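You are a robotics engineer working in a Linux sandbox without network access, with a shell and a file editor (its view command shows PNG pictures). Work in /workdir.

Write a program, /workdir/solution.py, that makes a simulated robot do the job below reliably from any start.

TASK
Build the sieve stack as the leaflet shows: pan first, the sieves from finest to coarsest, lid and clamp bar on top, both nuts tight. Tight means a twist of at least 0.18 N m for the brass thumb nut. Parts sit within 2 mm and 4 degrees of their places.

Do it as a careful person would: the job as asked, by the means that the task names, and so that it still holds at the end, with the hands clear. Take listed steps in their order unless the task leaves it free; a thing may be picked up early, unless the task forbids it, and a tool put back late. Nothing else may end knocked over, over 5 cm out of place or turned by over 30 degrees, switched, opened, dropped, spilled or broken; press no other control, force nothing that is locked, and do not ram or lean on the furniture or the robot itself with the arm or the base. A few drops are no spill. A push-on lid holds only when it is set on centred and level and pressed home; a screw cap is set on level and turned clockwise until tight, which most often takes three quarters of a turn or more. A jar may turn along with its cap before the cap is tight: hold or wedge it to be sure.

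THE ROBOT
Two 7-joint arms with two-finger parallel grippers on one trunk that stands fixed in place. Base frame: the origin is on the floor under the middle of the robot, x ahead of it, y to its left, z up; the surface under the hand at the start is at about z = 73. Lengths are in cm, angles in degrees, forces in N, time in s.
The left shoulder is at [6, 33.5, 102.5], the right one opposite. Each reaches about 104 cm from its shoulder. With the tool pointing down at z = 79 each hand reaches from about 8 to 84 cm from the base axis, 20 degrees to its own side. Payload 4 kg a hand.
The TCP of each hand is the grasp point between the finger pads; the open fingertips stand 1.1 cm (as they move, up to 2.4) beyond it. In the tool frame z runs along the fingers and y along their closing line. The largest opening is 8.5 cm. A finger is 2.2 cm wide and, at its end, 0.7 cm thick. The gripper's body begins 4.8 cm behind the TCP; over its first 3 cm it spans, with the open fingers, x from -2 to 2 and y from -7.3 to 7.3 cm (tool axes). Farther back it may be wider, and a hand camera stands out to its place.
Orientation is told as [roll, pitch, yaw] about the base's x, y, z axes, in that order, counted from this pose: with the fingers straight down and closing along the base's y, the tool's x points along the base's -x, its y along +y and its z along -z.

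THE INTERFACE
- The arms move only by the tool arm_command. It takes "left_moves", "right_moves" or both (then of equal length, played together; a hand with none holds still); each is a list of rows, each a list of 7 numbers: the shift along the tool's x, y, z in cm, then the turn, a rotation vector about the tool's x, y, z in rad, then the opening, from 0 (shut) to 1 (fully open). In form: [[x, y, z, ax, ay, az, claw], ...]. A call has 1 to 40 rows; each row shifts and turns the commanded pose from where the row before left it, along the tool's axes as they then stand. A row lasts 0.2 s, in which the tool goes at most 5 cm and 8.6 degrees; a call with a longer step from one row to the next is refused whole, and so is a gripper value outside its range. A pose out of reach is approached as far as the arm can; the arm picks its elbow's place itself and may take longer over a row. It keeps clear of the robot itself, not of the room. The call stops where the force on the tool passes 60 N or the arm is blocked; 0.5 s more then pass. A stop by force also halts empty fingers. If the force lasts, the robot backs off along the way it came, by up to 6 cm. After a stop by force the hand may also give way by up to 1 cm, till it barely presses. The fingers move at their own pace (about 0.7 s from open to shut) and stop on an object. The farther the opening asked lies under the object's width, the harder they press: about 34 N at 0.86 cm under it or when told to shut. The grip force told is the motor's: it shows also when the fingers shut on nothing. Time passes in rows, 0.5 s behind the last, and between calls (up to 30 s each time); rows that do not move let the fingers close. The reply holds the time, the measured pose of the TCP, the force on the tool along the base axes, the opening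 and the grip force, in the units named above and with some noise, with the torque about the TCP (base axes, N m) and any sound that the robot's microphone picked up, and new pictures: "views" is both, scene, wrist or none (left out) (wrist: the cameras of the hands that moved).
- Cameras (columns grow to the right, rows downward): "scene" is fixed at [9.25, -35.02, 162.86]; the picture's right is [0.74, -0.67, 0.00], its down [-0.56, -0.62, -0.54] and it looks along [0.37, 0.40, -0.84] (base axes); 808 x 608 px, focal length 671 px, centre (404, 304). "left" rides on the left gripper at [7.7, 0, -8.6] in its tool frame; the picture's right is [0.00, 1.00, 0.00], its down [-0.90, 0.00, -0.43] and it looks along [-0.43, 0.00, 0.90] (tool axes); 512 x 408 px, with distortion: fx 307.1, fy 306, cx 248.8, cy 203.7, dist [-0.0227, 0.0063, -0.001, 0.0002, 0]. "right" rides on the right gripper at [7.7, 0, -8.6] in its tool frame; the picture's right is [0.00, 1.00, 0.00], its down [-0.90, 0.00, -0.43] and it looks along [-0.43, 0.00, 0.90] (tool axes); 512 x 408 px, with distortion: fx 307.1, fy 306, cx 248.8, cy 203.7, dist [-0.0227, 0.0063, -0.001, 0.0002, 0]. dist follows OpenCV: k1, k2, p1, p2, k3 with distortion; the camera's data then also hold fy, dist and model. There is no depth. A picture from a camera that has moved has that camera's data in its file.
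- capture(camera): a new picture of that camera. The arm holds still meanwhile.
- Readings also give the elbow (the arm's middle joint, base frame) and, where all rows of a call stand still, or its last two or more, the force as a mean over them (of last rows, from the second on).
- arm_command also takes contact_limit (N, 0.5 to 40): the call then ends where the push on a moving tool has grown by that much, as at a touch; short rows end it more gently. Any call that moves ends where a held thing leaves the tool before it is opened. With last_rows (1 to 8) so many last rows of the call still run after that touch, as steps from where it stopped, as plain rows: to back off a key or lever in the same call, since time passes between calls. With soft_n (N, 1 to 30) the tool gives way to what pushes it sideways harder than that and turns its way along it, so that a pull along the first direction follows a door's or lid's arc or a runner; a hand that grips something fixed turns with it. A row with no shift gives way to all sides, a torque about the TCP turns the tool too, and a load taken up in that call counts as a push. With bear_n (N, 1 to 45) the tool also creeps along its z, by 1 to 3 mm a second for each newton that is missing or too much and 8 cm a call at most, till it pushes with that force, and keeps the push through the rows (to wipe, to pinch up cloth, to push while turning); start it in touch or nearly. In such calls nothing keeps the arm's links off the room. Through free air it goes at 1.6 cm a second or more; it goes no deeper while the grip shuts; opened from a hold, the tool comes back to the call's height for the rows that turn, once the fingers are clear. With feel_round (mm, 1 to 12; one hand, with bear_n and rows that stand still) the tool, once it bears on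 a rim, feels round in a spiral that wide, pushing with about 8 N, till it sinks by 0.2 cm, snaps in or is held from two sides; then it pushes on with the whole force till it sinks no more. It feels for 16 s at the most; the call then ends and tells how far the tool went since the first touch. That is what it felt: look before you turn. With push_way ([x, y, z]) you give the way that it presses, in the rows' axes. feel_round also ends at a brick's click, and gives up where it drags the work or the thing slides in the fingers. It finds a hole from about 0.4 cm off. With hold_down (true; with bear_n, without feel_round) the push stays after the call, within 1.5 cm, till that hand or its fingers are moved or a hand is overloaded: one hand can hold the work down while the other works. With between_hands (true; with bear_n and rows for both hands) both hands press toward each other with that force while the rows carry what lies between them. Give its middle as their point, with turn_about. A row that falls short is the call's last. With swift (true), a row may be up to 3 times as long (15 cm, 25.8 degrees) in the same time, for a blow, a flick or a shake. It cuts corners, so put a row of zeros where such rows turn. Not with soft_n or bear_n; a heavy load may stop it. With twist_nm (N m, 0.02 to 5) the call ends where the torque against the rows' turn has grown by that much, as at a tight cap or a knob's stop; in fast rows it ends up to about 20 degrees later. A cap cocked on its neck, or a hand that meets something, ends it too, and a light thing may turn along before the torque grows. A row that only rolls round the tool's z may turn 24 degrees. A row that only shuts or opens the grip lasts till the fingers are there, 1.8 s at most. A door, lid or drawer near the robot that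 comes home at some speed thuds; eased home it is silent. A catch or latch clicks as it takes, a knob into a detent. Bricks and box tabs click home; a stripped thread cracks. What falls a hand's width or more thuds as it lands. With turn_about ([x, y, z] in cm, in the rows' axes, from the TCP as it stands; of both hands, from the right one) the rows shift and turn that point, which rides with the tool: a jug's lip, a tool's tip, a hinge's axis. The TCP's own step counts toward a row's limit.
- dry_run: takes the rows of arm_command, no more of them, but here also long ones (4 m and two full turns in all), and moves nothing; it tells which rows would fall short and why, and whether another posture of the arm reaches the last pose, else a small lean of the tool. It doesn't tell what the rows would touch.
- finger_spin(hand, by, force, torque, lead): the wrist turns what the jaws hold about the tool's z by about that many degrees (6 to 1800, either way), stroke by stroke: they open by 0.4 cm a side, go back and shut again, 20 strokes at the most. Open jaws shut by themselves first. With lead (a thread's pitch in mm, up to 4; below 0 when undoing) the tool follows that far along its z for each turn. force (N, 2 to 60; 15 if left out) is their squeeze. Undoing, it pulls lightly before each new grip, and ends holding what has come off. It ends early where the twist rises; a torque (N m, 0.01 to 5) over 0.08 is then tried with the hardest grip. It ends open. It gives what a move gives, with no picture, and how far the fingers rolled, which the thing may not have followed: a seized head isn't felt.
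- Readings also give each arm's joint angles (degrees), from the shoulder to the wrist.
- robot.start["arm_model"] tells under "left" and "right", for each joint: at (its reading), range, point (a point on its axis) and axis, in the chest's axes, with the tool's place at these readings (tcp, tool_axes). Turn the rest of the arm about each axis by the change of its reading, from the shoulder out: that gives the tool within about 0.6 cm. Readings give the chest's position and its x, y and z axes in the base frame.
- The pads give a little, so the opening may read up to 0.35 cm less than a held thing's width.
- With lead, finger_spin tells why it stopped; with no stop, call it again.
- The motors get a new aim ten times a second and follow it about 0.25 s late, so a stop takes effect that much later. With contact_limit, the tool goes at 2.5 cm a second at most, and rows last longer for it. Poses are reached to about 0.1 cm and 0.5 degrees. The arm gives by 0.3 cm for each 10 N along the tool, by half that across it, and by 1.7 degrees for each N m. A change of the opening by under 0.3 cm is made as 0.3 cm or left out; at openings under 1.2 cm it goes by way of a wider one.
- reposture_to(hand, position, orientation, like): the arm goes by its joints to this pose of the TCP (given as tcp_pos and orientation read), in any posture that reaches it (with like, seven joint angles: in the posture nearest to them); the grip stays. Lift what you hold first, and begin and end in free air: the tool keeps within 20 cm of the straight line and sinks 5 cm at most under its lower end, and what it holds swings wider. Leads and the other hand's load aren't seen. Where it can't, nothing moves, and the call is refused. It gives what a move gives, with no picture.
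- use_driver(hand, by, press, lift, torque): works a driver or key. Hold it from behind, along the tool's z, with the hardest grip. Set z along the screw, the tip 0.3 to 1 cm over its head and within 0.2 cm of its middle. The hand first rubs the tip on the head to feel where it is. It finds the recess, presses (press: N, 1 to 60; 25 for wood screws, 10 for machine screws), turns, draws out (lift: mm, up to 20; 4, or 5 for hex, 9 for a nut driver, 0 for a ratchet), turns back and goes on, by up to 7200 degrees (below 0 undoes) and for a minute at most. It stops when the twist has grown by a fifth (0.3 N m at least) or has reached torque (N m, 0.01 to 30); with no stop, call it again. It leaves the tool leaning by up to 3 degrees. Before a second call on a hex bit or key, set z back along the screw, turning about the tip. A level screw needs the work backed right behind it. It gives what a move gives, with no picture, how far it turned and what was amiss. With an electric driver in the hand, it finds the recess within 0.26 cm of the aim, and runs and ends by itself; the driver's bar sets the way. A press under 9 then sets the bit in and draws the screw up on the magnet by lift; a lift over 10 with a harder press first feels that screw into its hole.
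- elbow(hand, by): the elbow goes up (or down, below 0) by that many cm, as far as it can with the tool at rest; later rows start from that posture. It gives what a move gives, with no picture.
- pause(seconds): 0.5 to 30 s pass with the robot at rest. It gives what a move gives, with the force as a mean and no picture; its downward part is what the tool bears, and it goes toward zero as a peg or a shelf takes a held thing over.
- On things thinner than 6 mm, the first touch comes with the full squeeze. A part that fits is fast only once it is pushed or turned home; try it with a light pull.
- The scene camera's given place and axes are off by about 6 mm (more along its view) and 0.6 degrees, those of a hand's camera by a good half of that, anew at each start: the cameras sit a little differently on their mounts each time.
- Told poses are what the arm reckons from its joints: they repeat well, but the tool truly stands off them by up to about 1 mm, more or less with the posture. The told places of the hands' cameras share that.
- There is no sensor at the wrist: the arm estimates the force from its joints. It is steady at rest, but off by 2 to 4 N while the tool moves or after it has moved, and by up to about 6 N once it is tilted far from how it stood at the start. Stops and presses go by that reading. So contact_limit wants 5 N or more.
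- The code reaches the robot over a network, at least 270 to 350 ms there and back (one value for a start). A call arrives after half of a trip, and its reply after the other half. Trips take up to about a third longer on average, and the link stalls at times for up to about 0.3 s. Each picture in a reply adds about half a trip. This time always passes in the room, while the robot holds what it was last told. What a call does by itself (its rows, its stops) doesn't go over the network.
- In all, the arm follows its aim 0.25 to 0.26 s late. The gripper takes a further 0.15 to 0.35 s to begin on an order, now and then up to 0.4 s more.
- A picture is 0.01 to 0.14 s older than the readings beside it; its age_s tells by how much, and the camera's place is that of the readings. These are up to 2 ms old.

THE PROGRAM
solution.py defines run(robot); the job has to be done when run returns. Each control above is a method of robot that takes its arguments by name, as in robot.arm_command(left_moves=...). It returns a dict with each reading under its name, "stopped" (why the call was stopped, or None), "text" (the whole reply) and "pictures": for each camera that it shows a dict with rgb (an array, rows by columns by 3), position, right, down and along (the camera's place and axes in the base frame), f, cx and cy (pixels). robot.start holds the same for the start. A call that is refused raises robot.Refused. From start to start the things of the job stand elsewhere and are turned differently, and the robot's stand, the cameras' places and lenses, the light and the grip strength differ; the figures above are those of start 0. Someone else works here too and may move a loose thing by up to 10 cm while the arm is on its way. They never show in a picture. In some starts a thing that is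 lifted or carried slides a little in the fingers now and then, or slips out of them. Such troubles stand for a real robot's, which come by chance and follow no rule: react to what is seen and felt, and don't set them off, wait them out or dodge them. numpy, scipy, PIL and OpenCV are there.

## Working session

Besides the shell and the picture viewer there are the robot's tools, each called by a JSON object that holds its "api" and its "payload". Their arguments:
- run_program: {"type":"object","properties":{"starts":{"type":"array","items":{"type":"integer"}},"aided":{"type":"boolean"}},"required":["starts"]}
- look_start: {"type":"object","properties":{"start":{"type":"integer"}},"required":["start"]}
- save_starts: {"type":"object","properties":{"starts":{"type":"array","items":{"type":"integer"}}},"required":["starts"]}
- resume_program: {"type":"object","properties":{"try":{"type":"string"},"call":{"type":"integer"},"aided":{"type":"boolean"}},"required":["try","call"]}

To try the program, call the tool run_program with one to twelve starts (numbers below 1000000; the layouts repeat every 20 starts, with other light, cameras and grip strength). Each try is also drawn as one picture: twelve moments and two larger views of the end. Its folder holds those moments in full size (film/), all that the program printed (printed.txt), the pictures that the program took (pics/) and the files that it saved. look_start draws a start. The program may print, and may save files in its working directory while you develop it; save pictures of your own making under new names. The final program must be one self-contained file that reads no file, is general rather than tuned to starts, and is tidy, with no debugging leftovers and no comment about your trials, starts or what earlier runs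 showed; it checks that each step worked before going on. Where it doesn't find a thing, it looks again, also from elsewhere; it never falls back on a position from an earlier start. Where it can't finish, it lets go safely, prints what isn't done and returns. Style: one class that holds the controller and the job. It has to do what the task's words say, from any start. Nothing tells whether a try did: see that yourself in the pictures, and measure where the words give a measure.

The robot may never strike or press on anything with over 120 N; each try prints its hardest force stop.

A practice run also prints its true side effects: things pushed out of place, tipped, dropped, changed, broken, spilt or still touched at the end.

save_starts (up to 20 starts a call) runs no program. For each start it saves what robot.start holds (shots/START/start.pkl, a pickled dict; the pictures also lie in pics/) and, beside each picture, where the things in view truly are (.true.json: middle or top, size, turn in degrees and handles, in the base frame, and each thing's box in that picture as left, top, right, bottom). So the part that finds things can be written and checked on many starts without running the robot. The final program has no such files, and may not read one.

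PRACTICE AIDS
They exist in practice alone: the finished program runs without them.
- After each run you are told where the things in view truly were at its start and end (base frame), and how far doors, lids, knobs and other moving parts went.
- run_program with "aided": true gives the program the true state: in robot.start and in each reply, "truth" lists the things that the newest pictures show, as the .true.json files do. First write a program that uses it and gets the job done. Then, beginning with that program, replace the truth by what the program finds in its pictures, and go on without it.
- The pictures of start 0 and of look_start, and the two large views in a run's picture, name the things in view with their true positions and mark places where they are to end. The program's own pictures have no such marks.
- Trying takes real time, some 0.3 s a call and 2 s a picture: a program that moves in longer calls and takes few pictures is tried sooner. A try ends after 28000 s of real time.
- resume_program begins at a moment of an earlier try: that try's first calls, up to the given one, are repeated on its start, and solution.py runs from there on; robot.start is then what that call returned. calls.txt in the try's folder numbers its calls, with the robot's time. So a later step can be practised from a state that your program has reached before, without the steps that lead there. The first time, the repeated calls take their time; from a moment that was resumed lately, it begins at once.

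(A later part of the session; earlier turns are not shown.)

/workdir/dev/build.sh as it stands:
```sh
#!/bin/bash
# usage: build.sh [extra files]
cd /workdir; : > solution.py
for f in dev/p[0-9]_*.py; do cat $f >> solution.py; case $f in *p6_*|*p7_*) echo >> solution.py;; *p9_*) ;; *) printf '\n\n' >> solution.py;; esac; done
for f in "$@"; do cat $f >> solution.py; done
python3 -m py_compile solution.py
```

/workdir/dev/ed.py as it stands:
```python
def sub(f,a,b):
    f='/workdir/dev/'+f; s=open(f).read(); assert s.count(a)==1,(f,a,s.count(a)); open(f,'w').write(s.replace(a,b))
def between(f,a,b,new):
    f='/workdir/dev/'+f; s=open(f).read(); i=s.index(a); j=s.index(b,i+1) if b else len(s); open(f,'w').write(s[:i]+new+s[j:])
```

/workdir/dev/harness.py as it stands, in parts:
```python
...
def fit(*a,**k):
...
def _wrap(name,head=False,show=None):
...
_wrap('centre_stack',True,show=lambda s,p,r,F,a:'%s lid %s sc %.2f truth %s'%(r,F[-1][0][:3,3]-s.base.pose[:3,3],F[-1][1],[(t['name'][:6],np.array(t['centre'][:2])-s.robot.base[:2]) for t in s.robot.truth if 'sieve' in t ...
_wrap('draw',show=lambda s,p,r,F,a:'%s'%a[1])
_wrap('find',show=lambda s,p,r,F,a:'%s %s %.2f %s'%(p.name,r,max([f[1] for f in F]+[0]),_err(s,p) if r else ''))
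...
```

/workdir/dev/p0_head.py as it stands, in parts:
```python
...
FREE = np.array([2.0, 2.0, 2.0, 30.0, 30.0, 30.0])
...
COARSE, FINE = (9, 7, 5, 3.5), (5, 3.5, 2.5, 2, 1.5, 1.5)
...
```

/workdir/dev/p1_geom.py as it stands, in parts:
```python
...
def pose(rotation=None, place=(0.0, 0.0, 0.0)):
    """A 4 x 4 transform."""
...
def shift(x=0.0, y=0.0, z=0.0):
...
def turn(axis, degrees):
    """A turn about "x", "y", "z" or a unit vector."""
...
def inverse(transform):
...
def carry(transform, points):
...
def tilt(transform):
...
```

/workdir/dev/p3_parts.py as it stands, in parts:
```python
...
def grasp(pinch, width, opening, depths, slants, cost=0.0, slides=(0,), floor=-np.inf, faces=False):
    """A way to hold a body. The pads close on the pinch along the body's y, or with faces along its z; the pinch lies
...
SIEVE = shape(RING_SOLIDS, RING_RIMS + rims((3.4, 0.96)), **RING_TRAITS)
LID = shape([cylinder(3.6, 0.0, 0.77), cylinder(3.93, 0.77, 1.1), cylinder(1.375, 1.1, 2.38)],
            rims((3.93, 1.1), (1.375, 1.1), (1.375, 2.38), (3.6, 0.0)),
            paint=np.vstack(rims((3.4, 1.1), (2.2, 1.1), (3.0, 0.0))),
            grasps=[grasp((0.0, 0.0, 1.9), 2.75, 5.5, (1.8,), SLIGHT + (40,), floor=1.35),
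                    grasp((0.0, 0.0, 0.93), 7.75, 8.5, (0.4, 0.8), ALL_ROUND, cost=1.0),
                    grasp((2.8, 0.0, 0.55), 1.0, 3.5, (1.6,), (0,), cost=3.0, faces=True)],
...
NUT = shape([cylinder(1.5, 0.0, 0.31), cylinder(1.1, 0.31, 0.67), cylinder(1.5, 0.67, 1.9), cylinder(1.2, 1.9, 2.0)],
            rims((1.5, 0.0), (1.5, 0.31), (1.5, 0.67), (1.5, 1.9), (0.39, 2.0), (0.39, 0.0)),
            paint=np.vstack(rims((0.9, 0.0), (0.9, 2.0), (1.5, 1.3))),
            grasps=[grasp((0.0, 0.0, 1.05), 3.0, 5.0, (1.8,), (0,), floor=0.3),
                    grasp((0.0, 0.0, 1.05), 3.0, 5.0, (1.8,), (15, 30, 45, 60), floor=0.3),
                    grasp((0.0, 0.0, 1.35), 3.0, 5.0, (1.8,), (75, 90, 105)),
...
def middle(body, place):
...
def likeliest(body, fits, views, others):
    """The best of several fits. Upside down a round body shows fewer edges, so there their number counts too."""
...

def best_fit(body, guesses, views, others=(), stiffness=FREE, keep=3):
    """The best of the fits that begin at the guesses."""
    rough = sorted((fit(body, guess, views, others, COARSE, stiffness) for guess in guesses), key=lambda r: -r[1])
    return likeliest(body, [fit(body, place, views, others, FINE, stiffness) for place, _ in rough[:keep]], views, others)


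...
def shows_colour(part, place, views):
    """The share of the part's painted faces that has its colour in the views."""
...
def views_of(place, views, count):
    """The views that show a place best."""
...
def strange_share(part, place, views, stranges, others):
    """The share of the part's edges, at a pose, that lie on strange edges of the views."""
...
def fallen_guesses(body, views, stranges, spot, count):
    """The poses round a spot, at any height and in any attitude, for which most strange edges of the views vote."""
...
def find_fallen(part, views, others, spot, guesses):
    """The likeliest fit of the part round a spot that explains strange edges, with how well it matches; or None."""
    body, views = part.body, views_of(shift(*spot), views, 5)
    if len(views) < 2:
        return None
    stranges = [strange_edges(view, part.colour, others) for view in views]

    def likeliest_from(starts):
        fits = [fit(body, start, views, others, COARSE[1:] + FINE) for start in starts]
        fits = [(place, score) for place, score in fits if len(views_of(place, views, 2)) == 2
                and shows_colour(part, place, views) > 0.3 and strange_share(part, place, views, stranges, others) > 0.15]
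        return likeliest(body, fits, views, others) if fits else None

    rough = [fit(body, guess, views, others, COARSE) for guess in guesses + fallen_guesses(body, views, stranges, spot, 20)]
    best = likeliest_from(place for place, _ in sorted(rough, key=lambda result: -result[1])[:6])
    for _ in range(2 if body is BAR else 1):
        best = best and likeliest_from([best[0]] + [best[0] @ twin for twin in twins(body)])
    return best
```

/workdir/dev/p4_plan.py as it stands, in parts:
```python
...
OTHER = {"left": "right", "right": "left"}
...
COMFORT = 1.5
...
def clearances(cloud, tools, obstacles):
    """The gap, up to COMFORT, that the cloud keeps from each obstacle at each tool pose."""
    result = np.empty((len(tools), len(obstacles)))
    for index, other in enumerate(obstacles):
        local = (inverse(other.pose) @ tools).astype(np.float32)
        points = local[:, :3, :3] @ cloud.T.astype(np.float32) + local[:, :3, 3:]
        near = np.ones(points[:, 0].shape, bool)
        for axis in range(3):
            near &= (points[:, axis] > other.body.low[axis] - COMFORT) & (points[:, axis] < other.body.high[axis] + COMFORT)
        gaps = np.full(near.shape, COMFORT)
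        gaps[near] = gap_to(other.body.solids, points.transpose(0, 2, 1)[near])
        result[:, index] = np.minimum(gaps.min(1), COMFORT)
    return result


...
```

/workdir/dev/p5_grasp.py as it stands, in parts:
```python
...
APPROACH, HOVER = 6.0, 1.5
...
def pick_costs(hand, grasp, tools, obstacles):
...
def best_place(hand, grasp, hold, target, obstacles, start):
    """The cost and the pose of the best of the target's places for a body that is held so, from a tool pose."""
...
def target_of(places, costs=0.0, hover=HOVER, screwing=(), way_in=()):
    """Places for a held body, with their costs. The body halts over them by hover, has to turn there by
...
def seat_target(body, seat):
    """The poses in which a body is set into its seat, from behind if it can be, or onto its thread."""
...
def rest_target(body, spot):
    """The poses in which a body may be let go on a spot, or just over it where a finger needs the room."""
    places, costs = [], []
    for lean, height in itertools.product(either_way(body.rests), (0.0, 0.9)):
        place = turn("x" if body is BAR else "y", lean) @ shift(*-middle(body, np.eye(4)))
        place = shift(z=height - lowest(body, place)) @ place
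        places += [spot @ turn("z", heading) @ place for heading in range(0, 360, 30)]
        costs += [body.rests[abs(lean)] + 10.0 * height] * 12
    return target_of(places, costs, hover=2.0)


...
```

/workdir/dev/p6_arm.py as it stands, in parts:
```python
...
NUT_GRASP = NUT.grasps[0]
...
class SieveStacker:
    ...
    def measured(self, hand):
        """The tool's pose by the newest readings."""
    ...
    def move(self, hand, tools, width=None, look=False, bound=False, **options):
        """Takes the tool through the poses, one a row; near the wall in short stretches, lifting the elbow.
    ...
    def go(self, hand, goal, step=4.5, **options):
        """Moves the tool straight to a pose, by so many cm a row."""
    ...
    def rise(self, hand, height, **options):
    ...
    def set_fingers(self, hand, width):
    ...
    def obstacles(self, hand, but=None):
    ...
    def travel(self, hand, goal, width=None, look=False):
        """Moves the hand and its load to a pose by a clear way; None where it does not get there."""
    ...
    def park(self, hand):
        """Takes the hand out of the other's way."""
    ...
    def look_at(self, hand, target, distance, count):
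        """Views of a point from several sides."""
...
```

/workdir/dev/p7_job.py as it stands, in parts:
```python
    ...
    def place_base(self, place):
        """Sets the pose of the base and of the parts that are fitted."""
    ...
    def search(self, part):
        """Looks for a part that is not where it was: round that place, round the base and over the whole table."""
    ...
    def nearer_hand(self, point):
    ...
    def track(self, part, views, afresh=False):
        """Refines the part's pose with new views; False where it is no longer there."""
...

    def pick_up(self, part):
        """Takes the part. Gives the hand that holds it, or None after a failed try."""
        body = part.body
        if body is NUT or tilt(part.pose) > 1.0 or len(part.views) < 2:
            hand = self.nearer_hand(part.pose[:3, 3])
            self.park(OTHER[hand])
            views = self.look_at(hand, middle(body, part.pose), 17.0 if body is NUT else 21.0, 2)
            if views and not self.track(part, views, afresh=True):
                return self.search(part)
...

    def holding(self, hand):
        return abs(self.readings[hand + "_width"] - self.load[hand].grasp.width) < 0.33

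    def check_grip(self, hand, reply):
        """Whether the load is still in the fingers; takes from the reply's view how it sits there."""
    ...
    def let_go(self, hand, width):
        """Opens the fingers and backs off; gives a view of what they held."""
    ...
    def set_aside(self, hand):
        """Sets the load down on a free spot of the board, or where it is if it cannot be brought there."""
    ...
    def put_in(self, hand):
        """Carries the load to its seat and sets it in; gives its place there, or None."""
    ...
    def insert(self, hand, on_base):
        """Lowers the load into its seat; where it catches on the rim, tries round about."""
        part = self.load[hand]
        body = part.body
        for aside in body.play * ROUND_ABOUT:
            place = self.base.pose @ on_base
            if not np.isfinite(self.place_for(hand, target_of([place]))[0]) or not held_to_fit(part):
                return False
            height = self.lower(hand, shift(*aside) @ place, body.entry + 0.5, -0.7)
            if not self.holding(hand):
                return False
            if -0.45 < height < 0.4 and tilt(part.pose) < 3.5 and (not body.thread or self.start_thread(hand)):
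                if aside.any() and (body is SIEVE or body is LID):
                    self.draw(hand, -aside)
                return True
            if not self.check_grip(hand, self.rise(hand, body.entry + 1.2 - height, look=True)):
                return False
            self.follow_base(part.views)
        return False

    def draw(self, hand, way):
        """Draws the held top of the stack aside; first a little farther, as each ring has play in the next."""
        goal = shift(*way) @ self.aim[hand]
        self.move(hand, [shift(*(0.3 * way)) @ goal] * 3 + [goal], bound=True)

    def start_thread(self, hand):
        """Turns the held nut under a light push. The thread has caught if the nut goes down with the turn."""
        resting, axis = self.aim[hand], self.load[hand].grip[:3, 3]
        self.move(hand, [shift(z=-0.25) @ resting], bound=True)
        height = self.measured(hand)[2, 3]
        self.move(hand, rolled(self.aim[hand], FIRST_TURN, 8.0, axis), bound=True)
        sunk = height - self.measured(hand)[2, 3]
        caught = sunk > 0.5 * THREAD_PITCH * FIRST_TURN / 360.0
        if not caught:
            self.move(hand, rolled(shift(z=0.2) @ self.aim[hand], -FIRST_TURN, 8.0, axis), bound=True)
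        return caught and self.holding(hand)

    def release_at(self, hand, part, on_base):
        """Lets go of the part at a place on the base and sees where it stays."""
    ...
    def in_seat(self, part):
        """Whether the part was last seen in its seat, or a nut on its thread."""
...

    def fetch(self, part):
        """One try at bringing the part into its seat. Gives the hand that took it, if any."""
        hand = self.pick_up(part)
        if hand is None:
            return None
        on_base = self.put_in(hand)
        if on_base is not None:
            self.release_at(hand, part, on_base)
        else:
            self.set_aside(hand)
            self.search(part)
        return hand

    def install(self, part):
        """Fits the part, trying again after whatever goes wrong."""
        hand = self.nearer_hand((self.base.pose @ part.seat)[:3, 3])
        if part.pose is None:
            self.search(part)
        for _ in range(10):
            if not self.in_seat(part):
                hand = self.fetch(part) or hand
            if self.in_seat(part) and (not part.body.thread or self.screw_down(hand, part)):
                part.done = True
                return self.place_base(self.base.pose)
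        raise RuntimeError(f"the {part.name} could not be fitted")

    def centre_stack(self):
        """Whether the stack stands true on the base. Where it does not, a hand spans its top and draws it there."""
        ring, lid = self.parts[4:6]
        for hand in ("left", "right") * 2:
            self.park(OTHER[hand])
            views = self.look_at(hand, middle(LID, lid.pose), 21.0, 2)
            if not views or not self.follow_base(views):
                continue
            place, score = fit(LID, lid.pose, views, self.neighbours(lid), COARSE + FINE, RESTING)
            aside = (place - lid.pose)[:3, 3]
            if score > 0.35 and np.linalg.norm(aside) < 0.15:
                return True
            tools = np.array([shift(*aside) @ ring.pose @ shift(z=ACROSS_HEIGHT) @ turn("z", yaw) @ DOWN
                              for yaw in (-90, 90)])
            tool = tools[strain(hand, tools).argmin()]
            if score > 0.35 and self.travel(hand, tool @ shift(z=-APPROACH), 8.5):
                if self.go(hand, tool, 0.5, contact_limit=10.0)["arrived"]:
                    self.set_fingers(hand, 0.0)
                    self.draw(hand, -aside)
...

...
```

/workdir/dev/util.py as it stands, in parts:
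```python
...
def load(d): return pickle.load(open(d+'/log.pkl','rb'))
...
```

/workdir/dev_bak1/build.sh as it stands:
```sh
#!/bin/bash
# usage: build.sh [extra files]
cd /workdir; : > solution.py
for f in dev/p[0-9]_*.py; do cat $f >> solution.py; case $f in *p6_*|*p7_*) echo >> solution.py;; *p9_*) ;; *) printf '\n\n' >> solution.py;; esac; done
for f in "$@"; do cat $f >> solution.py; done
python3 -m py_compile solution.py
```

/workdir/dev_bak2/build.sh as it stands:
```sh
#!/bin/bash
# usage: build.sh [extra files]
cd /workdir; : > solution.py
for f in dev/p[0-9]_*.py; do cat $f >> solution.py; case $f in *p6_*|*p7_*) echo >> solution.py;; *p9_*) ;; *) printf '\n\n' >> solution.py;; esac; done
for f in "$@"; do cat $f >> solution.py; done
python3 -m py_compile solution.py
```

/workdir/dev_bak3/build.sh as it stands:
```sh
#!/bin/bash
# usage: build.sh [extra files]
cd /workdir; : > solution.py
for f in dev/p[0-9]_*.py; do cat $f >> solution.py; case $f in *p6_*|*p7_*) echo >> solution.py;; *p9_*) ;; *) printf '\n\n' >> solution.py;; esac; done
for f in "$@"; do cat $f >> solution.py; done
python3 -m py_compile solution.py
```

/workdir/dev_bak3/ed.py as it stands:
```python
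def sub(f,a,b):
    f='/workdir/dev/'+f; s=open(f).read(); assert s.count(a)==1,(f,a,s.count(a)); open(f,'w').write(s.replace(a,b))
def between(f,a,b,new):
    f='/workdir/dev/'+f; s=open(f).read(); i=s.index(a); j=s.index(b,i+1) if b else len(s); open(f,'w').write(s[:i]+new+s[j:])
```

```bash
cd /workdir && python3 - <<'EOF'
import sys; sys.path.insert(0,'dev')
from ed import *
sub('p7_job.py','''                if aside.any() and (body is SIEVE or body is LID):
                    self.draw(hand, -aside)
''','''                if body is LID:
                    self.draw_true(hand, (part.pose - place)[:3, 3])
''')
between('p7_job.py','    def draw(','    def start_thread(','''    def draw_true(self, hand, aside):
        """Draws the held top of the stack, which stands so far aside, to the middle. Each ring has play in the next:
        circles that close in on the middle bring those below there too."""
        goal = shift(*-aside[:2]) @ self.aim[hand]
        circling = [carry(turn("z", 3000.0 * radius), (radius, 0.0, 0.0)) for radius in np.linspace(0.24, 0.0, 25)]
        self.move(hand, [shift(*offset) @ goal for offset in circling], bound=True)

''')
sub('p7_job.py','self.draw(hand, -aside)','self.draw_true(hand, aside)')
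sub('p7_job.py','''        for hand in ("left", "right") * 2:
''','''        for hand, allowed in zip(("left", "right") * 2, (0.1, 0.12, 0.15, 0.18)):
''')
sub('p7_job.py','np.linalg.norm(aside) < 0.15','np.linalg.norm(aside) < allowed')
sub('harness.py',"_wrap('draw',","_wrap('draw_true',")
EOF
for s in 32 33 34 36 42; do grep -h "> elbow" runs/016_start$s/trace.txt | sed -e 's/  */ /g' | cut -c1-260; done | head -8; python3 - <<'EOF'
import pickle,glob,numpy as np
for d in sorted(glob.glob('/workdir/runs/016_start*')):
    log=pickle.load(open(d+'/log.pkl','rb')); b=pickle.load(open(d+'/state.pkl','rb'))['base']
    ey=[(r['right_elbow'][1]-b[1,3]+62,i) for i,(n,t,k,r) in enumerate(log) if 'right_elbow' in r and i>8]
    out=''
    for i,(n,t,k,r) in enumerate(log):
        if n=='elbow':
            p=[x[3] for x in log[:i] if 'right_elbow' in x[3]][-1]
            out+=' | %d %s ez %.0f->%.0f room %.0f->%.0f dp %.2f'%(i,t and t[0],p['right_elbow'][2],r['right_elbow'][2],p['right_elbow'][1]-b[1,3]+62,r['right_elbow'][1]-b[1,3]+62,np.linalg.norm(np.subtract(p['right_tcp_pos'],r['right_tcp_pos'])))
    print(d[-2:],'min room %.1f @%d'%min(ey),out)
EOF
```

```text
 59 87 > elbow {'by': 30.0} {'right hand out of reach, approached as far as the arm can': 'row 1'} F [2.8, -1.1, -0.7] Tz 0.06 w 8.53 p [47.93, -27.67, 97.22] yaw -77.1 q7 90.6
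 328 761 > elbow {'by': 30.0} {'right hand out of reach, approached as far as the arm can': 'row 1'} F [1.1, -1.0, 0.0] Tz 0.11 w 5.04 p [39.08, -22.12, 100.57] yaw -105.1 q7 50.1
 363 832 > elbow {'by': 30.0} {'right hand out of reach, approached as far as the arm can': 'row 1'} F [-0.8, -1.9, 0.7] Tz 0.12 w 4.99 p [46.26, -12.66, 100.52] yaw -96.3 q7 50.5
 6 6 > elbow {'by': 30.0} {'right hand out of reach, approached as far as the arm can': 'row 1'} F [0.6, 1.8, -2.3] Tz 0.03 w 8.53 p [41.96, -19.98, 106.0] yaw -24.9 q7 130.1
 339 801 > elbow {'by': 30.0} {'right hand out of reach, approached as far as the arm can': 'row 1'} F [0.9, 1.5, -0.8] Tz 0.03 w 5.05 p [34.21, -12.17, 100.47] yaw -100.5 q7 41.9
 6 5 > elbow {'by': 30.0} {'right hand out of reach, approached as far as the arm can': 'row 1'} F [-0.1, 1.9, 1.8] Tz 0.12 w 8.51 p [42.01, -20.06, 105.96] yaw -25.0 q7 125.5
 8 9 > elbow {'by': 30.0} {'right hand out of reach, approached as far as the arm can': 'row 1'} F [-3.9, 0.7, 2.0] Tz -0.01 w 8.51 p [42.01, -19.91, 105.3] yaw -32.9 q7 117.6
 10 11 > elbow {'by': 30.0} {'right hand out of reach, approached as far as the arm can': 'row 1'} F [-0.2, 1.7, 1.6] Tz 0.04 w 8.51 p [42.01, -19.95, 104.49] yaw -41.0 q7 109.7
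32 min room 13.0 @56 
33 min room 11.3 @327  | 59 travel ez 139->142 room 12->19 dp 0.03 | 328 travel ez 140->144 room 11->23 dp 0.07
34 min room 14.6 @54  | 363 travel ez 141->141 room 16->18 dp 0.02
35 min room 14.3 @54 
36 min room 11.0 @338  | 6 travel ez 143->144 room 11->15 dp 0.05 | 339 travel ez 143->144 room 11->18 dp 0.07
37 min room 7.0 @377  | 378 travel ez 134->144 room 7->21 dp 0.07
38 min room 8.5 @340 
39 min room 3.7 @359  | 360 travel ez 125->144 room 4->28 dp 0.05
40 min room 11.9 @391 
42 min room 10.4 @84  | 6 travel ez 143->143 room 12->12 dp 0.01 | 8 travel ez 143->143 room 13->13 dp 0.04 | 10 travel ez 143->143 room 13->13 dp 0.04 | 12 travel ez 143->143 room 13->13 dp 0.02 | 82 travel ez 137->137 room 11->13 dp 0.04 | 375 travel ez 140->142 room 11->18 dp 0.10
44 min room 11.5 @378  | 379 travel ez 137->143 room 12->23 dp 0.09
49 min room 12.6 @54 
```

```bash
cd /workdir && cat > dev/nuts.py <<'EOF'
# total roll and twist proofs per nut
import pickle,sys,numpy as np
for d in sys.argv[1:]:
    log=pickle.load(open(d+'/log.pkl','rb')); out={}; tot={}; prev=None
    for i,(n,t,k,r) in enumerate(log):
        if n=='dry_run' or n=='capture': continue
        h='left' if 'left_moves' in k else 'right'
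        if t and t[1] and 'nut' in t[1] or t and t[0] in('twist_borne','start_thread'):
            if t[1]: name=t[1]
            if n=='arm_command' and t[0] in('screw_down','start_thread','twist_borne'):
                rows=np.array(k[h+'_moves']); rz=np.degrees(rows[:,5].sum())
                if rz>3 and rows[-1,6]==0:
                    dy=(prev[h+'_orientation'][2]-r[h+'_orientation'][2]); dy=(dy+30)%360-30
                    tot[name]=tot.get(name,0)+dy
                    if r['stopped']: out[name]=out.get(name,'')+' S'
                    if t[0]=='twist_borne':
                        nx=log[i+1][3]; out[name]=out.get(name,'')+' %d:%.2f(g%.0f)'%(tot[name],r[h+'_wrist_torque'][2]-nx[h+'_wrist_torque'][2],r[h+'_grip_force'])
        prev=r
    print(d[-3:],' | '.join(k[0]+v for k,v in out.items()))
EOF
python3 dev/nuts.py runs/016_start*
```

```text
t32 l S 245:0.01(g41) S 821:0.04(g41) 2100:0.03(g41) S 2187:0.43(g41) | r S 2162:0.18(g41) S 2171:0.57(g41)
t33 l S 846:0.03(g25) S 1594:-0.01(g25) S 2183:0.33(g25) | r S 2180:0.39(g25)
t34 l 2020:0.03(g44) S 2186:0.38(g44) | r S 2185:0.49(g44)
t35 l S 2171:0.20(g34) S 2176:0.25(g34) S 2184:0.40(g34) | r S 2174:0.35(g34)
t36 l S 1610:-0.03(g44) 2079:0.00(g44) S 2174:0.50(g44) | r S 2184:0.35(g44)
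t37 l S 2164:0.27(g38) S 2176:0.50(g39) | r S 1108:-0.04(g39) 2117:-0.03(g39) S 2173:0.29(g39) S 2187:0.32(g38)
t38 l S 2192:0.45(g36) | r S 2171:0.37(g36)
t39 l S 2168:0.27(g36) S 2177:0.55(g37) | r S 2188:0.40(g37)
t40 l S 2185:0.30(g42) S 2189:0.49(g42) | r S 2179:0.33(g42)
t42 l S 1679:0.02(g24) 2148:0.01(g24) S 2211:0.27(g24) S 2217:0.48(g24) | r 2018:0.08(g24) S 2185:0.17(g24) S 2189:0.09(g24) S 2201:0.43(g24)
t44 l S 2178:0.47(g30) | r S 2068:0.01(g30) S 2173:0.12(g29) S 2185:0.44(g30)
t49 l S 2178:0.45(g44) | r S 758:0.04(g44) S 2179:0.73(g43)
```

```bash
cd /workdir; dev/build.sh && awk 'length>120{print FILENAME":"FNR": "length": "$0}' dev/p*.py; python3 -m pyflakes solution.py 2>&1 | head; python3 - <<'EOF'
import ast,re
src=open('/workdir/solution.py').read(); t=ast.parse(src)
names=[n.name for n in ast.walk(t) if isinstance(n,ast.FunctionDef)]+[x.id for n in t.body if isinstance(n,ast.Assign) for tg in n.targets for x in ast.walk(tg) if isinstance(x,ast.Name)]
print([n for n in names if len(re.findall(r'\b'+n+r'\b',src))<2])
print([n.name for n in ast.walk(t) if isinstance(n,ast.FunctionDef) and not ast.get_docstring(n)])
EOF
wc solution.py
```

```text
dev/p3_parts.py:202: 122:     return likeliest(body, [fit(body, place, views, others, FINE, stiffness) for place, _ in rough[:keep]], views, others)
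dev/p3_parts.py:414: 122:                 and shows_colour(part, place, views) > 0.3 and strange_share(part, place, views, stranges, others) > 0.15]
dev/p3_parts.py:417: 124:     rough = [fit(body, guess, views, others, COARSE) for guess in guesses + fallen_guesses(body, views, stranges, spot, 20)]
dev/p4_plan.py:87: 124:             near &= (points[:, axis] > other.body.low[axis] - COMFORT) & (points[:, axis] < other.body.high[axis] + COMFORT)
dev/p5_grasp.py:25: 121:         yield grasp.cost + 0.05 * abs(slant) + 0.3 * abs(slide) + 3.0 * (depth - grasp.depths[0]), shift(z=raised) @ hold
dev/p5_grasp.py:77: 121:     return SimpleNamespace(places=np.array(places), costs=np.array(costs), hover=hover, screwing=screwing, way_in=way_in)
dev/p7_job.py:405: 122:         cost, place = best_place(hand, NUT_GRASP, hold, seat_target(NUT, seat), self.obstacles(hand, nut), self.aim[hand])
python3.13: No module named pyflakes
['__init__']
['shift', 'inverse', 'carry', 'unit', 'rotation_vector', 'angle_between', 'tilt', 'box', 'corners', 'box_edges', 'middle', 'lowest', 'log_ratios', 'shoulder', 'home', 'from_states', 'either_way', 'pick_costs', 'run', 'evidence', 'likeliest_from', 'over', '__init__', 'wrist_roll', 'command', 'rise', 'set_fingers', 'obstacles', 'parking', 'view_of', 'view_costs', 'learn_wood', 'neighbours', 'nearer_hand', 'holding', 'span']
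 1819 11327 92987 solution.py
```

```bash
cd /workdir && python3 - <<'EOF'
import sys; sys.path.insert(0,'dev')
from ed import *
sub('p3_parts.py','''    return likeliest(body, [fit(body, place, views, others, FINE, stiffness) for place, _ in rough[:keep]], views, others)
''','''    fits = [fit(body, place, views, others, FINE, stiffness) for place, _ in rough[:3]]
    return likeliest(body, fits, views, others)
''')
sub('p3_parts.py','stiffness=FREE, keep=3)','stiffness=FREE)')
between('p3_parts.py','    def likeliest_from(','    best = likeliest_from(','''    def plausible(place):
        return (len(views_of(place, views, 2)) == 2 and shows_colour(part, place, views) > 0.3
                and strange_share(part, place, views, stranges, others) > 0.15)

    def likeliest_from(starts):
        fits = [fit(body, start, views, others, COARSE[1:] + FINE) for start in starts]
        fits = [(place, score) for place, score in fits if plausible(place)]
        return likeliest(body, fits, views, others) if fits else None

    guesses = guesses + fallen_guesses(body, views, stranges, spot, 20)
    rough = [fit(body, guess, views, others, COARSE) for guess in guesses]
''')
sub('p4_plan.py','''        for axis in range(3):
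            near &= (points[:, axis] > other.body.low[axis] - COMFORT) & (points[:, axis] < other.body.high[axis] + COMFORT)
''','''        for axis, (low, high) in enumerate(zip(other.body.low - COMFORT, other.body.high + COMFORT)):
            near &= (points[:, axis] > low) & (points[:, axis] < high)
''')
sub('p5_grasp.py','''        yield grasp.cost + 0.05 * abs(slant) + 0.3 * abs(slide) + 3.0 * (depth - grasp.depths[0]), shift(z=raised) @ hold
''','''        cost = grasp.cost + 0.05 * abs(slant) + 0.3 * abs(slide) + 3.0 * (depth - grasp.depths[0])
        yield cost, shift(z=raised) @ hold
''')
sub('p5_grasp.py','places=np.array(places), costs=np.array(costs), hover','places=np.array(places), costs=costs, hover')
sub('p5_grasp.py','return target_of(places, costs, hover=2.0)','return target_of(places, np.array(costs), hover=2.0)')
sub('p7_job.py','''        cost, place = best_place(hand, NUT_GRASP, hold, seat_target(NUT, seat), self.obstacles(hand, nut), self.aim[hand])
''','''        target, obstacles = seat_target(NUT, seat), self.obstacles(hand, nut)
        cost, place = best_place(hand, NUT_GRASP, hold, target, obstacles, self.aim[hand])
''')
between('p7_job.py','    def pick_up(','    def holding(','''    def look_closely(self, part):
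        """Whether the part is still there, after a close look if its pose is not yet sure."""
        if part.body is not NUT and tilt(part.pose) < 1.0 and len(part.views) > 1:
            return True
        hand = self.nearer_hand(part.pose[:3, 3])
        self.park(OTHER[hand])
        views = self.look_at(hand, middle(part.body, part.pose), 17.0 if part.body is NUT else 21.0, 2)
        return not views or self.track(part, views, afresh=True)

    def reach_for(self, hand, part, hold):
        """Brings the open fingers round the part, watching whether it stays there; tells whether they are round it."""
        reply = self.travel(hand, part.pose @ hold @ shift(z=-APPROACH), part.grasp.opening, look=True)
        if not reply or not self.track(part, [reply["view"]]):
            return False
        tool = part.pose @ hold
        if not np.isfinite(pick_costs(hand, part.grasp, tool[None], self.obstacles(hand, part))[0]):
            return False
        self.go(hand, tool @ shift(z=-APPROACH / 2), 1.5, **{"contact_limit": 10.0} if tilt(part.pose) > 35.0 else {})
        reply = self.go(hand, tool, 0.5, look=True, contact_limit=10.0)
        if reply["arrived"] and self.track(part, [reply["view"]]):
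            error = (inverse(self.measured(hand)) @ part.pose @ hold)[:3, 3]
            if np.linalg.norm(error) < 0.5:
                if part.body is NUT and abs(error[0]) > 0.06:
                    self.go(hand, self.aim[hand] @ shift(error[0]))
                return True
        self.let_go(hand, part.grasp.opening)
        return False

    def pick_up(self, part):
        """Takes the part. Gives the hand that holds it, or None after a failed try."""
        plan = self.plan(part) if self.look_closely(part) and not self.in_seat(part) else None
        if plan is None:
            return None
        hand, part.pose, part.grasp, hold = plan
        part.tried.append(part.pose @ hold)
        self.park(OTHER[hand])
        if not self.reach_for(hand, part, hold):
            return None
        self.set_fingers(hand, 0.0)
        part.grip, part.views, self.load[hand] = inverse(hold), [], part
        if not (self.holding(hand) and self.check_grip(hand, self.rise(hand, 4.0, look=True))):
            self.let_go(hand, part.grasp.opening)
            return None
        part.tried = []
        return hand

''')
between('p7_job.py','    def fetch(','    def install(','''    def fetch(self, part):
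        """One try at bringing the part into its seat. Gives the hand that took it, if any."""
        hand = self.pick_up(part)
        on_base = self.put_in(hand) if hand else None
        if on_base is not None:
            self.release_at(hand, part, on_base)
        elif hand:
            self.set_aside(hand)
            self.search(part)
        elif not self.in_seat(part):
            self.search(part)
        return hand

''')
sub('p7_job.py','''                part.done = True
                return self.place_base(self.base.pose)
''','''                part.done, part.pose = True, self.base.pose @ part.seat
                return
''')
EOF
dev/build.sh dev/harness.py && awk 'length>120{print FILENAME":"FNR": "length": "$0}' dev/p*.py; grep -n "keep" dev/p*.py
```

```text
dev/p1_geom.py:33:    return vectors / np.maximum(np.linalg.norm(vectors, axis=-1, keepdims=True), 1e-9)
dev/p2_track.py:61:    keep = np.linalg.norm(along, axis=1) > 0.002 * view.focal[0] / np.linalg.norm(points - view.camera[:3, 3], axis=1)
dev/p2_track.py:62:    keep[pairs[separate & (apart > 0.4) & (apart < 1.8)].ravel()] = False
dev/p2_track.py:63:    return edges[keep]
dev/p4_plan.py:37:    axis, reach = unit(wrist - shoulder(hand)), np.linalg.norm(wrist - shoulder(hand), axis=1, keepdims=True)
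dev/p4_plan.py:80:    """The gap, up to COMFORT, that the cloud keeps from each obstacle at each tool pose."""
dev/p7_job.py:411:        """Runs the nut down its thread and tightens it, slowly and with a push that keeps the base from turning."""
```

{"api": "run_program", "payload": {"starts": [101,103,105,106,107,108,110,111,112,114,116,119]}}

```text
start 101: the program ran to its end; ended at 772 s after 314 calls; force stops 0; side effects: none; picture: runs/017_start101/film.png
truly, at the start (base frame, cm): bottom pan middle [52.3, -36.6, 75.7], turned 81.0 degrees; finest sieve middle [51.1, 21.5, 75.7], turned 147.0 degrees; fine sieve middle [36.9, -33.8, 75.7], turned -3.0 degrees; medium sieve middle [36.4, 36.5, 75.4], turned 67.0 degrees; coarse sieve middle [38.5, 14.2, 75.7], turned -98.0 degrees; sieve lid middle [58.1, -20.3, 75.2], turned 92.0 degrees; clamp bar middle [58.3, -3.6, 74.6], turned 96.0 degrees; brass thumb nut middle [38.8, 27.7, 75.0], turned 80.0 degrees; brass thumb nut middle [50.6, -23.0, 75.0], turned 89.0 degrees; grader base middle [43.5, -1.0, 83.9], turned -90.0 degrees; sieves board middle [46.5, -1.0, 73.5], turned -90.0 degrees; sieve stack leaflet middle [76.7, -5.1, 86.3], turned -83.0 degrees
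truly, at the end (base frame, cm): bottom pan middle [43.5, -1.0, 77.2], turned 125.0 degrees; finest sieve middle [43.5, -1.0, 79.9], turned 115.0 degrees; fine sieve middle [43.6, -1.0, 82.6], turned 23.0 degrees; medium sieve middle [43.6, -1.0, 85.3], turned -9.0 degrees; coarse sieve middle [43.6, -1.0, 88.0], turned -97.0 degrees; sieve lid middle [43.6, -1.0, 90.2], turned 122.0 degrees; clamp bar middle [43.5, -1.0, 92.1], turned 90.0 degrees; brass thumb nut middle [43.5, 5.4, 93.7], turned 61.0 degrees; brass thumb nut middle [43.5, -7.4, 93.7], turned 80.0 degrees; grader base middle [43.5, -1.0, 83.9], turned -90.0 degrees; sieves board middle [46.5, -1.0, 73.5], turned -90.0 degrees
The stack is built and both nuts are tight.

start 103: the program ran to its end; ended at 757 s after 319 calls; force stops 0; side effects: none; picture: runs/017_start103/film.png
truly, at the start (base frame, cm): bottom pan middle [50.5, -20.0, 75.7], turned -87.0 degrees; finest sieve middle [71.1, 19.3, 75.7], turned -76.0 degrees; fine sieve middle [54.5, -34.0, 75.7], turned -26.0 degrees; medium sieve middle [63.3, 37.1, 75.3], turned -19.0 degrees; coarse sieve middle [56.6, 17.6, 75.7], turned 92.0 degrees; sieve lid middle [63.4, -21.1, 75.2], turned -108.0 degrees; clamp bar middle [71.3, -4.6, 74.6], turned -113.0 degrees; brass thumb nut middle [59.9, 25.2, 75.0], turned -169.0 degrees; brass thumb nut middle [72.1, -27.6, 75.0], turned 161.0 degrees; grader base middle [58.5, -1.0, 83.9], turned -90.0 degrees; sieves board middle [61.5, -1.0, 73.5], turned -90.0 degrees
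truly, at the end (base frame, cm): sieve lid middle [58.5, -1.0, 90.2], turned -93.0 degrees; clamp bar middle [58.6, -1.0, 92.1], turned -90.0 degrees; brass thumb nut middle [58.5, 5.4, 93.7], turned 162.0 degrees; brass thumb nut middle [58.5, -7.4, 93.7], turned 161.0 degrees; grader base middle [58.5, -1.0, 83.9], turned -90.0 degrees
The stack is built and both nuts are tight.

start 105: the program ran to its end; ended at 825 s after 361 calls; force stops 0; side effects: none; picture: runs/017_start105/film.png
truly, at the start (base frame, cm): bottom pan middle [52.1, -25.2, 75.7], turned 172.0 degrees; finest sieve middle [51.6, 22.8, 75.7], turned -148.0 degrees; fine sieve middle [33.4, -23.0, 75.7], turned 58.0 degrees; medium sieve middle [46.5, 41.8, 75.4], turned 177.0 degrees; coarse sieve middle [33.5, 25.3, 75.7], turned 0.0 degrees; sieve lid middle [39.6, -10.7, 75.2], turned 95.0 degrees; clamp bar middle [50.9, -0.2, 74.6], turned 85.0 degrees; brass thumb nut middle [37.7, 34.8, 75.0], turned -137.0 degrees; grader base middle [38.5, 4.0, 83.9], turned -90.0 degrees; sieves board middle [41.5, 4.0, 73.5], turned -90.0 degrees; sieve stack leaflet middle [71.0, 2.6, 86.3], turned -89.0 degrees
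truly, at the end (base frame, cm): bottom pan middle [38.5, 4.1, 77.2], turned -159.0 degrees; finest sieve middle [38.5, 4.0, 79.9], turned -179.0 degrees; fine sieve middle [38.5, 4.0, 82.6], turned 72.0 degrees; medium sieve middle [38.5, 4.0, 85.3], turned 103.0 degrees; coarse sieve middle [38.5, 4.0, 88.0], turned -16.0 degrees; sieve lid middle [38.5, 4.0, 90.2], turned 95.0 degrees; clamp bar middle [38.5, 4.0, 92.1], turned 91.0 degrees; brass thumb nut middle [38.5, 10.4, 93.7], turned -165.0 degrees; brass thumb nut middle [38.5, -2.4, 93.7], turned -164.0 degrees; grader base middle [38.5, 4.0, 83.9], turned -90.0 degrees; sieves board middle [41.5, 4.0, 73.5], turned -90.0 degrees
The stack is built and both nuts are tight.

start 106: the program ran to its end; ended at 785 s after 339 calls; force stops 0; side effects: none; picture: runs/017_start106/film.png
truly, at the start (base frame, cm): bottom pan middle [38.6, -7.3, 75.5], turned 140.0 degrees; finest sieve middle [61.2, 24.2, 75.7], turned 175.0 degrees; fine sieve middle [38.6, -20.2, 75.5], turned 56.0 degrees; medium sieve middle [41.2, 43.7, 75.7], turned 56.0 degrees; coarse sieve middle [45.1, 29.8, 75.7], turned 27.0 degrees; sieve lid middle [52.6, -9.3, 75.2], turned -15.0 degrees; clamp bar middle [60.0, 9.0, 74.6], turned -90.0 degrees; brass thumb nut middle [53.4, 40.7, 75.0], turned -124.0 degrees; brass thumb nut middle [61.0, -23.7, 75.0], turned -19.0 degrees; grader base middle [48.5, 9.0, 83.9], turned -90.0 degrees; sieves board middle [51.5, 9.0, 73.5], turned -90.0 degrees
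truly, at the end (base frame, cm): bottom pan middle [48.6, 9.1, 77.2], turned 110.0 degrees; finest sieve middle [48.6, 9.0, 79.9], turned 159.0 degrees; fine sieve middle [48.6, 9.1, 82.6], turned -4.0 degrees; medium sieve middle [48.6, 9.0, 85.3], turned 24.0 degrees; coarse sieve middle [48.6, 9.1, 88.0], turned 11.0 degrees; sieve lid middle [48.6, 9.1, 90.2], turned 0.0 degrees; clamp bar middle [48.7, 9.0, 92.1], turned -90.0 degrees; brass thumb nut middle [48.6, 15.4, 93.7], turned -173.0 degrees; brass thumb nut middle [48.6, 2.6, 93.7], turned -7.0 degrees; grader base middle [48.6, 9.0, 83.9], turned -90.0 degrees; sieves board middle [51.5, 9.0, 73.5], turned -90.0 degrees
The stack is built and both nuts are tight.

start 107: the program ran to its end; ended at 858 s after 388 calls; force stops 0; side effects: none; picture: runs/017_start107/film.png
truly, at the start (base frame, cm): bottom pan middle [57.0, -25.6, 75.7], turned 124.0 degrees; finest sieve middle [57.6, 29.2, 75.7], turned -178.0 degrees; fine sieve middle [39.0, -11.4, 75.6], turned 84.0 degrees; medium sieve middle [47.0, 46.4, 75.4], turned 124.0 degrees; coarse sieve middle [38.2, 32.4, 75.4], turned 149.0 degrees; sieve lid middle [53.0, -7.2, 75.2], turned -7.0 degrees; clamp bar middle [60.0, 9.0, 74.6], turned -90.0 degrees; brass thumb nut middle [57.8, 40.3, 75.0], turned -73.0 degrees; brass thumb nut middle [41.5, -27.9, 74.6], turned 72.0 degrees; grader base middle [48.5, 9.0, 83.9], turned -90.0 degrees; sieves board middle [51.5, 9.0, 73.5], turned -90.0 degrees; sieve stack leaflet middle [86.2, 7.9, 86.3], turned -88.0 degrees
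truly, at the end (base frame, cm): bottom pan middle [48.5, 9.0, 77.2], turned 153.0 degrees; finest sieve middle [48.5, 8.9, 79.9], turned 152.0 degrees; fine sieve middle [48.5, 8.9, 82.6], turned 23.0 degrees; medium sieve middle [48.5, 8.9, 85.3], turned 63.0 degrees; coarse sieve middle [48.4, 8.8, 88.0], turned 165.0 degrees; sieve lid middle [48.4, 8.9, 90.2], turned 8.0 degrees; clamp bar middle [48.5, 8.9, 92.1], turned -90.0 degrees; brass thumb nut middle [48.5, 15.4, 93.7], turned -119.0 degrees; brass thumb nut middle [48.5, 2.6, 93.7], turned 159.0 degrees; grader base middle [48.5, 9.0, 83.9], turned -90.0 degrees; sieves board middle [51.5, 9.0, 73.5], turned -90.0 degrees
The stack is built and both nuts are tight.

start 108: the program ran to its end; ended at 856 s after 358 calls; force stops 0; side effects: none; picture: runs/017_start108/film.png
truly, at the start (base frame, cm): bottom pan middle [46.6, -11.7, 75.7], turned 63.0 degrees; finest sieve middle [62.0, 25.0, 75.7], turned -86.0 degrees; fine sieve middle [50.6, -31.8, 75.7], turned 22.0 degrees; medium sieve middle [47.6, 37.5, 75.7], turned -58.0 degrees; coarse sieve middle [45.3, 20.6, 75.7], turned 4.0 degrees; sieve lid middle [61.9, -16.8, 75.2], turned -73.0 degrees; clamp bar middle [68.1, 5.9, 74.6], turned -70.0 degrees; brass thumb nut middle [66.8, 37.9, 75.0], turned -31.0 degrees; brass thumb nut middle [63.3, -31.6, 75.0], turned 90.0 degrees; grader base middle [53.5, 4.0, 83.9], turned -90.0 degrees; sieves board middle [56.5, 4.0, 73.5], turned -90.0 degrees
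truly, at the end (base frame, cm): bottom pan middle [53.5, 4.0, 77.2], turned 77.0 degrees; finest sieve middle [53.5, 4.0, 79.9], turned -115.0 degrees; fine sieve middle [53.5, 3.9, 82.6], turned 54.0 degrees; medium sieve middle [53.5, 3.9, 85.3], turned -89.0 degrees; coarse sieve middle [53.5, 3.9, 88.0], turned 3.0 degrees; sieve lid middle [53.5, 4.0, 90.2], turned -58.0 degrees; clamp bar middle [53.5, 4.0, 92.1], turned -90.0 degrees; brass thumb nut middle [53.5, 10.4, 93.7], turned -76.0 degrees; brass thumb nut middle [53.5, -2.4, 93.7], turned 135.0 degrees; grader base middle [53.5, 4.0, 83.9], turned -90.0 degrees
The stack is built and both nuts are tight.

start 110: the program ran to its end; ended at 756 s after 314 calls; force stops 0; side effects: none; picture: runs/017_start110/film.png
truly, at the start (base frame, cm): bottom pan middle [44.5, -20.4, 75.7], turned 17.0 degrees; finest sieve middle [49.0, 18.4, 75.7], turned -102.0 degrees; fine sieve middle [38.6, -32.8, 75.7], turned -139.0 degrees; medium sieve middle [37.8, 37.5, 75.3], turned -145.0 degrees; coarse sieve middle [35.5, 14.9, 75.7], turned 177.0 degrees; sieve lid middle [57.3, -20.9, 75.2], turned -95.0 degrees; clamp bar middle [58.8, 3.1, 74.6], turned 123.0 degrees; brass thumb nut middle [51.0, 36.9, 74.0], turned 112.0 degrees; brass thumb nut middle [53.8, -32.9, 75.0], turned -140.0 degrees; grader base middle [43.5, -1.0, 83.9], turned -90.0 degrees; sieves board middle [46.5, -1.0, 73.5], turned -90.0 degrees; sieve stack leaflet middle [78.3, 0.2, 86.3], turned -96.0 degrees
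truly, at the end (base frame, cm): bottom pan middle [43.6, -1.0, 77.2], turned 32.0 degrees; finest sieve middle [43.6, -1.0, 79.9], turned -116.0 degrees; fine sieve middle [43.5, -1.1, 82.6], turned -112.0 degrees; medium sieve middle [43.5, -1.1, 85.3], turned 155.0 degrees; coarse sieve middle [43.6, -1.1, 88.0], turned 179.0 degrees; sieve lid middle [43.6, -1.0, 90.2], turned -65.0 degrees; clamp bar middle [43.5, -0.9, 92.1], turned 89.0 degrees; brass thumb nut middle [43.6, 5.4, 93.7], turned 52.0 degrees; brass thumb nut middle [43.5, -7.4, 93.7], turned -128.0 degrees; grader base middle [43.5, -1.0, 83.9], turned -90.0 degrees; sieves board middle [46.5, -1.0, 73.5], turned -90.0 degrees
The stack is built and both nuts are tight.

start 111: the program ran to its end; ended at 797 s after 328 calls; force stops 0; side effects: none; picture: runs/017_start111/film.png
truly, at the start (base frame, cm): bottom pan middle [52.4, -25.4, 75.7], turned -88.0 degrees; finest sieve middle [64.5, 11.7, 75.7], turned 24.0 degrees; fine sieve middle [53.2, -37.8, 75.7], turned -166.0 degrees; medium sieve middle [70.6, 26.2, 75.7], turned 128.0 degrees; coarse sieve middle [50.6, 11.1, 75.7], turned 80.0 degrees; sieve lid middle [66.3, -28.5, 75.2], turned -166.0 degrees; clamp bar middle [73.3, -10.0, 74.6], turned -118.0 degrees; brass thumb nut middle [54.8, 32.3, 74.0], turned -155.0 degrees; brass thumb nut middle [69.7, -36.8, 75.0], turned -73.0 degrees; grader base middle [58.5, -6.0, 83.9], turned -90.0 degrees; sieves board middle [61.5, -6.0, 73.5], turned -90.0 degrees
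truly, at the end (base frame, cm): bottom pan middle [58.6, -5.9, 77.2], turned -73.0 degrees; finest sieve middle [58.5, -6.0, 79.9], turned 43.0 degrees; fine sieve middle [58.5, -6.0, 82.6], turned -137.0 degrees; medium sieve middle [58.5, -6.0, 85.3], turned 94.0 degrees; coarse sieve middle [58.5, -6.0, 88.0], turned 80.0 degrees; sieve lid middle [58.5, -6.0, 90.2], turned -151.0 degrees; clamp bar middle [58.5, -6.0, 92.1], turned -90.0 degrees; brass thumb nut middle [58.5, 0.4, 93.7], turned 178.0 degrees; brass thumb nut middle [58.5, -12.4, 93.7], turned -67.0 degrees; grader base middle [58.5, -6.0, 83.9], turned -90.0 degrees
The stack is built and both nuts are tight.

start 112: the program ran to its end; ended at 764 s after 318 calls; force stops 0; side effects: none; picture: runs/017_start112/film.png
truly, at the start (base frame, cm): bottom pan middle [54.8, -11.7, 75.7], turned -108.0 degrees; finest sieve middle [66.9, 27.4, 75.7], turned 176.0 degrees; fine sieve middle [62.5, -28.6, 75.7], turned 174.0 degrees; medium sieve middle [52.5, 41.3, 75.4], turned -27.0 degrees; coarse sieve middle [49.7, 19.5, 75.7], turned 70.0 degrees; sieve lid middle [72.9, -12.0, 75.2], turned -59.0 degrees; clamp bar middle [70.0, 4.0, 74.6], turned -90.0 degrees; brass thumb nut middle [66.4, 40.9, 74.6], turned 115.0 degrees; brass thumb nut middle [70.7, -24.0, 75.0], turned 134.0 degrees; grader base middle [58.5, 4.0, 83.9], turned -90.0 degrees; sieves board middle [61.5, 4.0, 73.5], turned -90.0 degrees
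truly, at the end (base frame, cm): bottom pan middle [58.6, 4.0, 77.2], turned -109.0 degrees; finest sieve middle [58.6, 4.0, 79.9], turned 146.0 degrees; fine sieve middle [58.6, 4.1, 82.6], turned -157.0 degrees; medium sieve middle [58.6, 4.0, 85.3], turned -90.0 degrees; coarse sieve middle [58.6, 4.0, 88.0], turned 69.0 degrees; sieve lid middle [58.6, 4.1, 90.2], turned -44.0 degrees; clamp bar middle [58.6, 4.0, 92.1], turned -90.0 degrees; brass thumb nut middle [58.5, 10.4, 93.7], turned 82.0 degrees; brass thumb nut middle [58.6, -2.4, 93.7], turned 117.0 degrees; grader base middle [58.5, 4.0, 83.9], turned -90.0 degrees
The stack is built and both nuts are tight.

start 114: the program ran to its end; ended at 1096 s after 477 calls; force stops 0; side effects: none; picture: runs/017_start114/film.png
truly, at the start (base frame, cm): bottom pan middle [53.4, -1.0, 75.7], turned 5.0 degrees; finest sieve middle [74.2, 31.4, 75.6], turned 175.0 degrees; fine sieve middle [66.9, -5.7, 75.7], turned 158.0 degrees; medium sieve middle [56.3, 45.2, 75.7], turned -111.0 degrees; coarse sieve middle [48.3, 31.3, 75.5], turned -93.0 degrees; sieve lid middle [68.2, -22.7, 75.1], turned -15.0 degrees; clamp bar middle [72.7, 14.0, 74.6], turned 145.0 degrees; brass thumb nut middle [74.7, 43.0, 74.5], turned 107.0 degrees; brass thumb nut middle [54.3, -13.6, 75.0], turned -16.0 degrees; grader base middle [58.5, 14.0, 83.9], turned -90.0 degrees; sieves board middle [61.5, 14.0, 73.5], turned -90.0 degrees
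truly, at the end (base frame, cm): bottom pan middle [58.5, 13.9, 77.2], turned 6.0 degrees; finest sieve middle [58.5, 13.9, 79.9], turned 145.0 degrees; fine sieve middle [58.5, 14.0, 82.6], turned 175.0 degrees; medium sieve middle [58.5, 14.0, 85.3], turned -135.0 degrees; coarse sieve middle [58.6, 14.0, 88.0], turned -54.0 degrees; sieve lid middle [58.5, 14.0, 90.2], turned 12.0 degrees; clamp bar middle [58.6, 14.0, 92.1], turned 90.0 degrees; brass thumb nut middle [58.5, 20.4, 93.7], turned -63.0 degrees; brass thumb nut middle [58.5, 7.6, 93.7], turned 11.0 degrees; grader base middle [58.5, 14.0, 83.9], turned -90.0 degrees
The stack is built and both nuts are tight.

start 116: the program ran to its end; ended at 793 s after 330 calls; force stops 0; side effects: none; picture: runs/017_start116/film.png
truly, at the start (base frame, cm): bottom pan middle [34.5, -6.5, 75.7], turned -4.0 degrees; finest sieve middle [51.1, 30.0, 75.7], turned 139.0 degrees; fine sieve middle [35.0, -19.1, 75.7], turned 122.0 degrees; medium sieve middle [35.2, 45.8, 75.7], turned 176.0 degrees; coarse sieve middle [33.9, 30.3, 75.7], turned -108.0 degrees; sieve lid middle [54.5, -5.8, 75.0], turned 115.0 degrees; clamp bar middle [51.4, 12.6, 74.6], turned 77.0 degrees; brass thumb nut middle [54.5, 41.0, 74.6], turned -58.0 degrees; brass thumb nut middle [29.9, 2.1, 75.0], turned -37.0 degrees; grader base middle [38.5, 14.0, 83.9], turned -90.0 degrees; sieves board middle [41.5, 14.0, 73.5], turned -90.0 degrees; sieve stack leaflet middle [76.1, 9.1, 86.3], turned -79.0 degrees
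truly, at the end (base frame, cm): bottom pan middle [38.5, 14.0, 77.2], turned 26.0 degrees; finest sieve middle [38.5, 14.0, 79.9], turned 110.0 degrees; fine sieve middle [38.4, 14.0, 82.6], turned 135.0 degrees; medium sieve middle [38.4, 14.1, 85.3], turned 131.0 degrees; coarse sieve middle [38.4, 14.0, 88.0], turned -123.0 degrees; sieve lid middle [38.4, 14.1, 90.2], turned 145.0 degrees; clamp bar middle [38.4, 14.0, 92.1], turned 89.0 degrees; brass thumb nut middle [38.5, 20.4, 93.7], turned -6.0 degrees; brass thumb nut middle [38.4, 7.6, 93.7], turned -73.0 degrees; grader base middle [38.4, 14.0, 83.9], turned -90.0 degrees; sieves board middle [41.5, 14.0, 73.5], turned -90.0 degrees
The stack is built and both nuts are tight.

start 119: the program ran to its end; ended at 864 s after 362 calls; force stops 0; side effects: none; picture: runs/017_start119/film.png
truly, at the start (base frame, cm): bottom pan middle [33.6, -24.9, 75.5], turned -5.0 degrees; finest sieve middle [56.8, 11.1, 75.7], turned 105.0 degrees; fine sieve middle [38.3, -41.6, 75.7], turned -28.0 degrees; medium sieve middle [38.6, 31.1, 75.5], turned -157.0 degrees; coarse sieve middle [43.5, 8.6, 75.7], turned 104.0 degrees; sieve lid middle [46.1, -21.9, 75.2], turned -173.0 degrees; clamp bar middle [55.0, -6.0, 74.6], turned -90.0 degrees; brass thumb nut middle [50.5, 28.7, 75.0], turned -150.0 degrees; brass thumb nut middle [41.3, -32.9, 75.0], turned -119.0 degrees; grader base middle [43.5, -6.0, 83.9], turned -90.0 degrees; sieves board middle [46.5, -6.0, 73.5], turned -90.0 degrees; sieve stack leaflet middle [78.7, 4.0, 86.3], turned -88.0 degrees
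truly, at the end (base frame, cm): bottom pan middle [43.5, -6.0, 77.2], turned -48.0 degrees; finest sieve middle [43.4, -6.1, 79.9], turned 89.0 degrees; fine sieve middle [43.4, -6.1, 82.6], turned 15.0 degrees; medium sieve middle [43.5, -6.1, 85.3], turned 128.0 degrees; coarse sieve middle [43.5, -6.1, 88.0], turned 84.0 degrees; sieve lid middle [43.5, -6.0, 90.2], turned -155.0 degrees; clamp bar middle [43.4, -6.0, 92.1], turned -90.0 degrees; brass thumb nut middle [43.5, 0.4, 93.7], turned 166.0 degrees; brass thumb nut middle [43.4, -12.4, 93.7], turned -123.0 degrees; grader base middle [43.4, -6.0, 83.9], turned -90.0 degrees; sieves board middle [46.5, -6.0, 73.5], turned -90.0 degrees
The stack is built and both nuts are tight.
```

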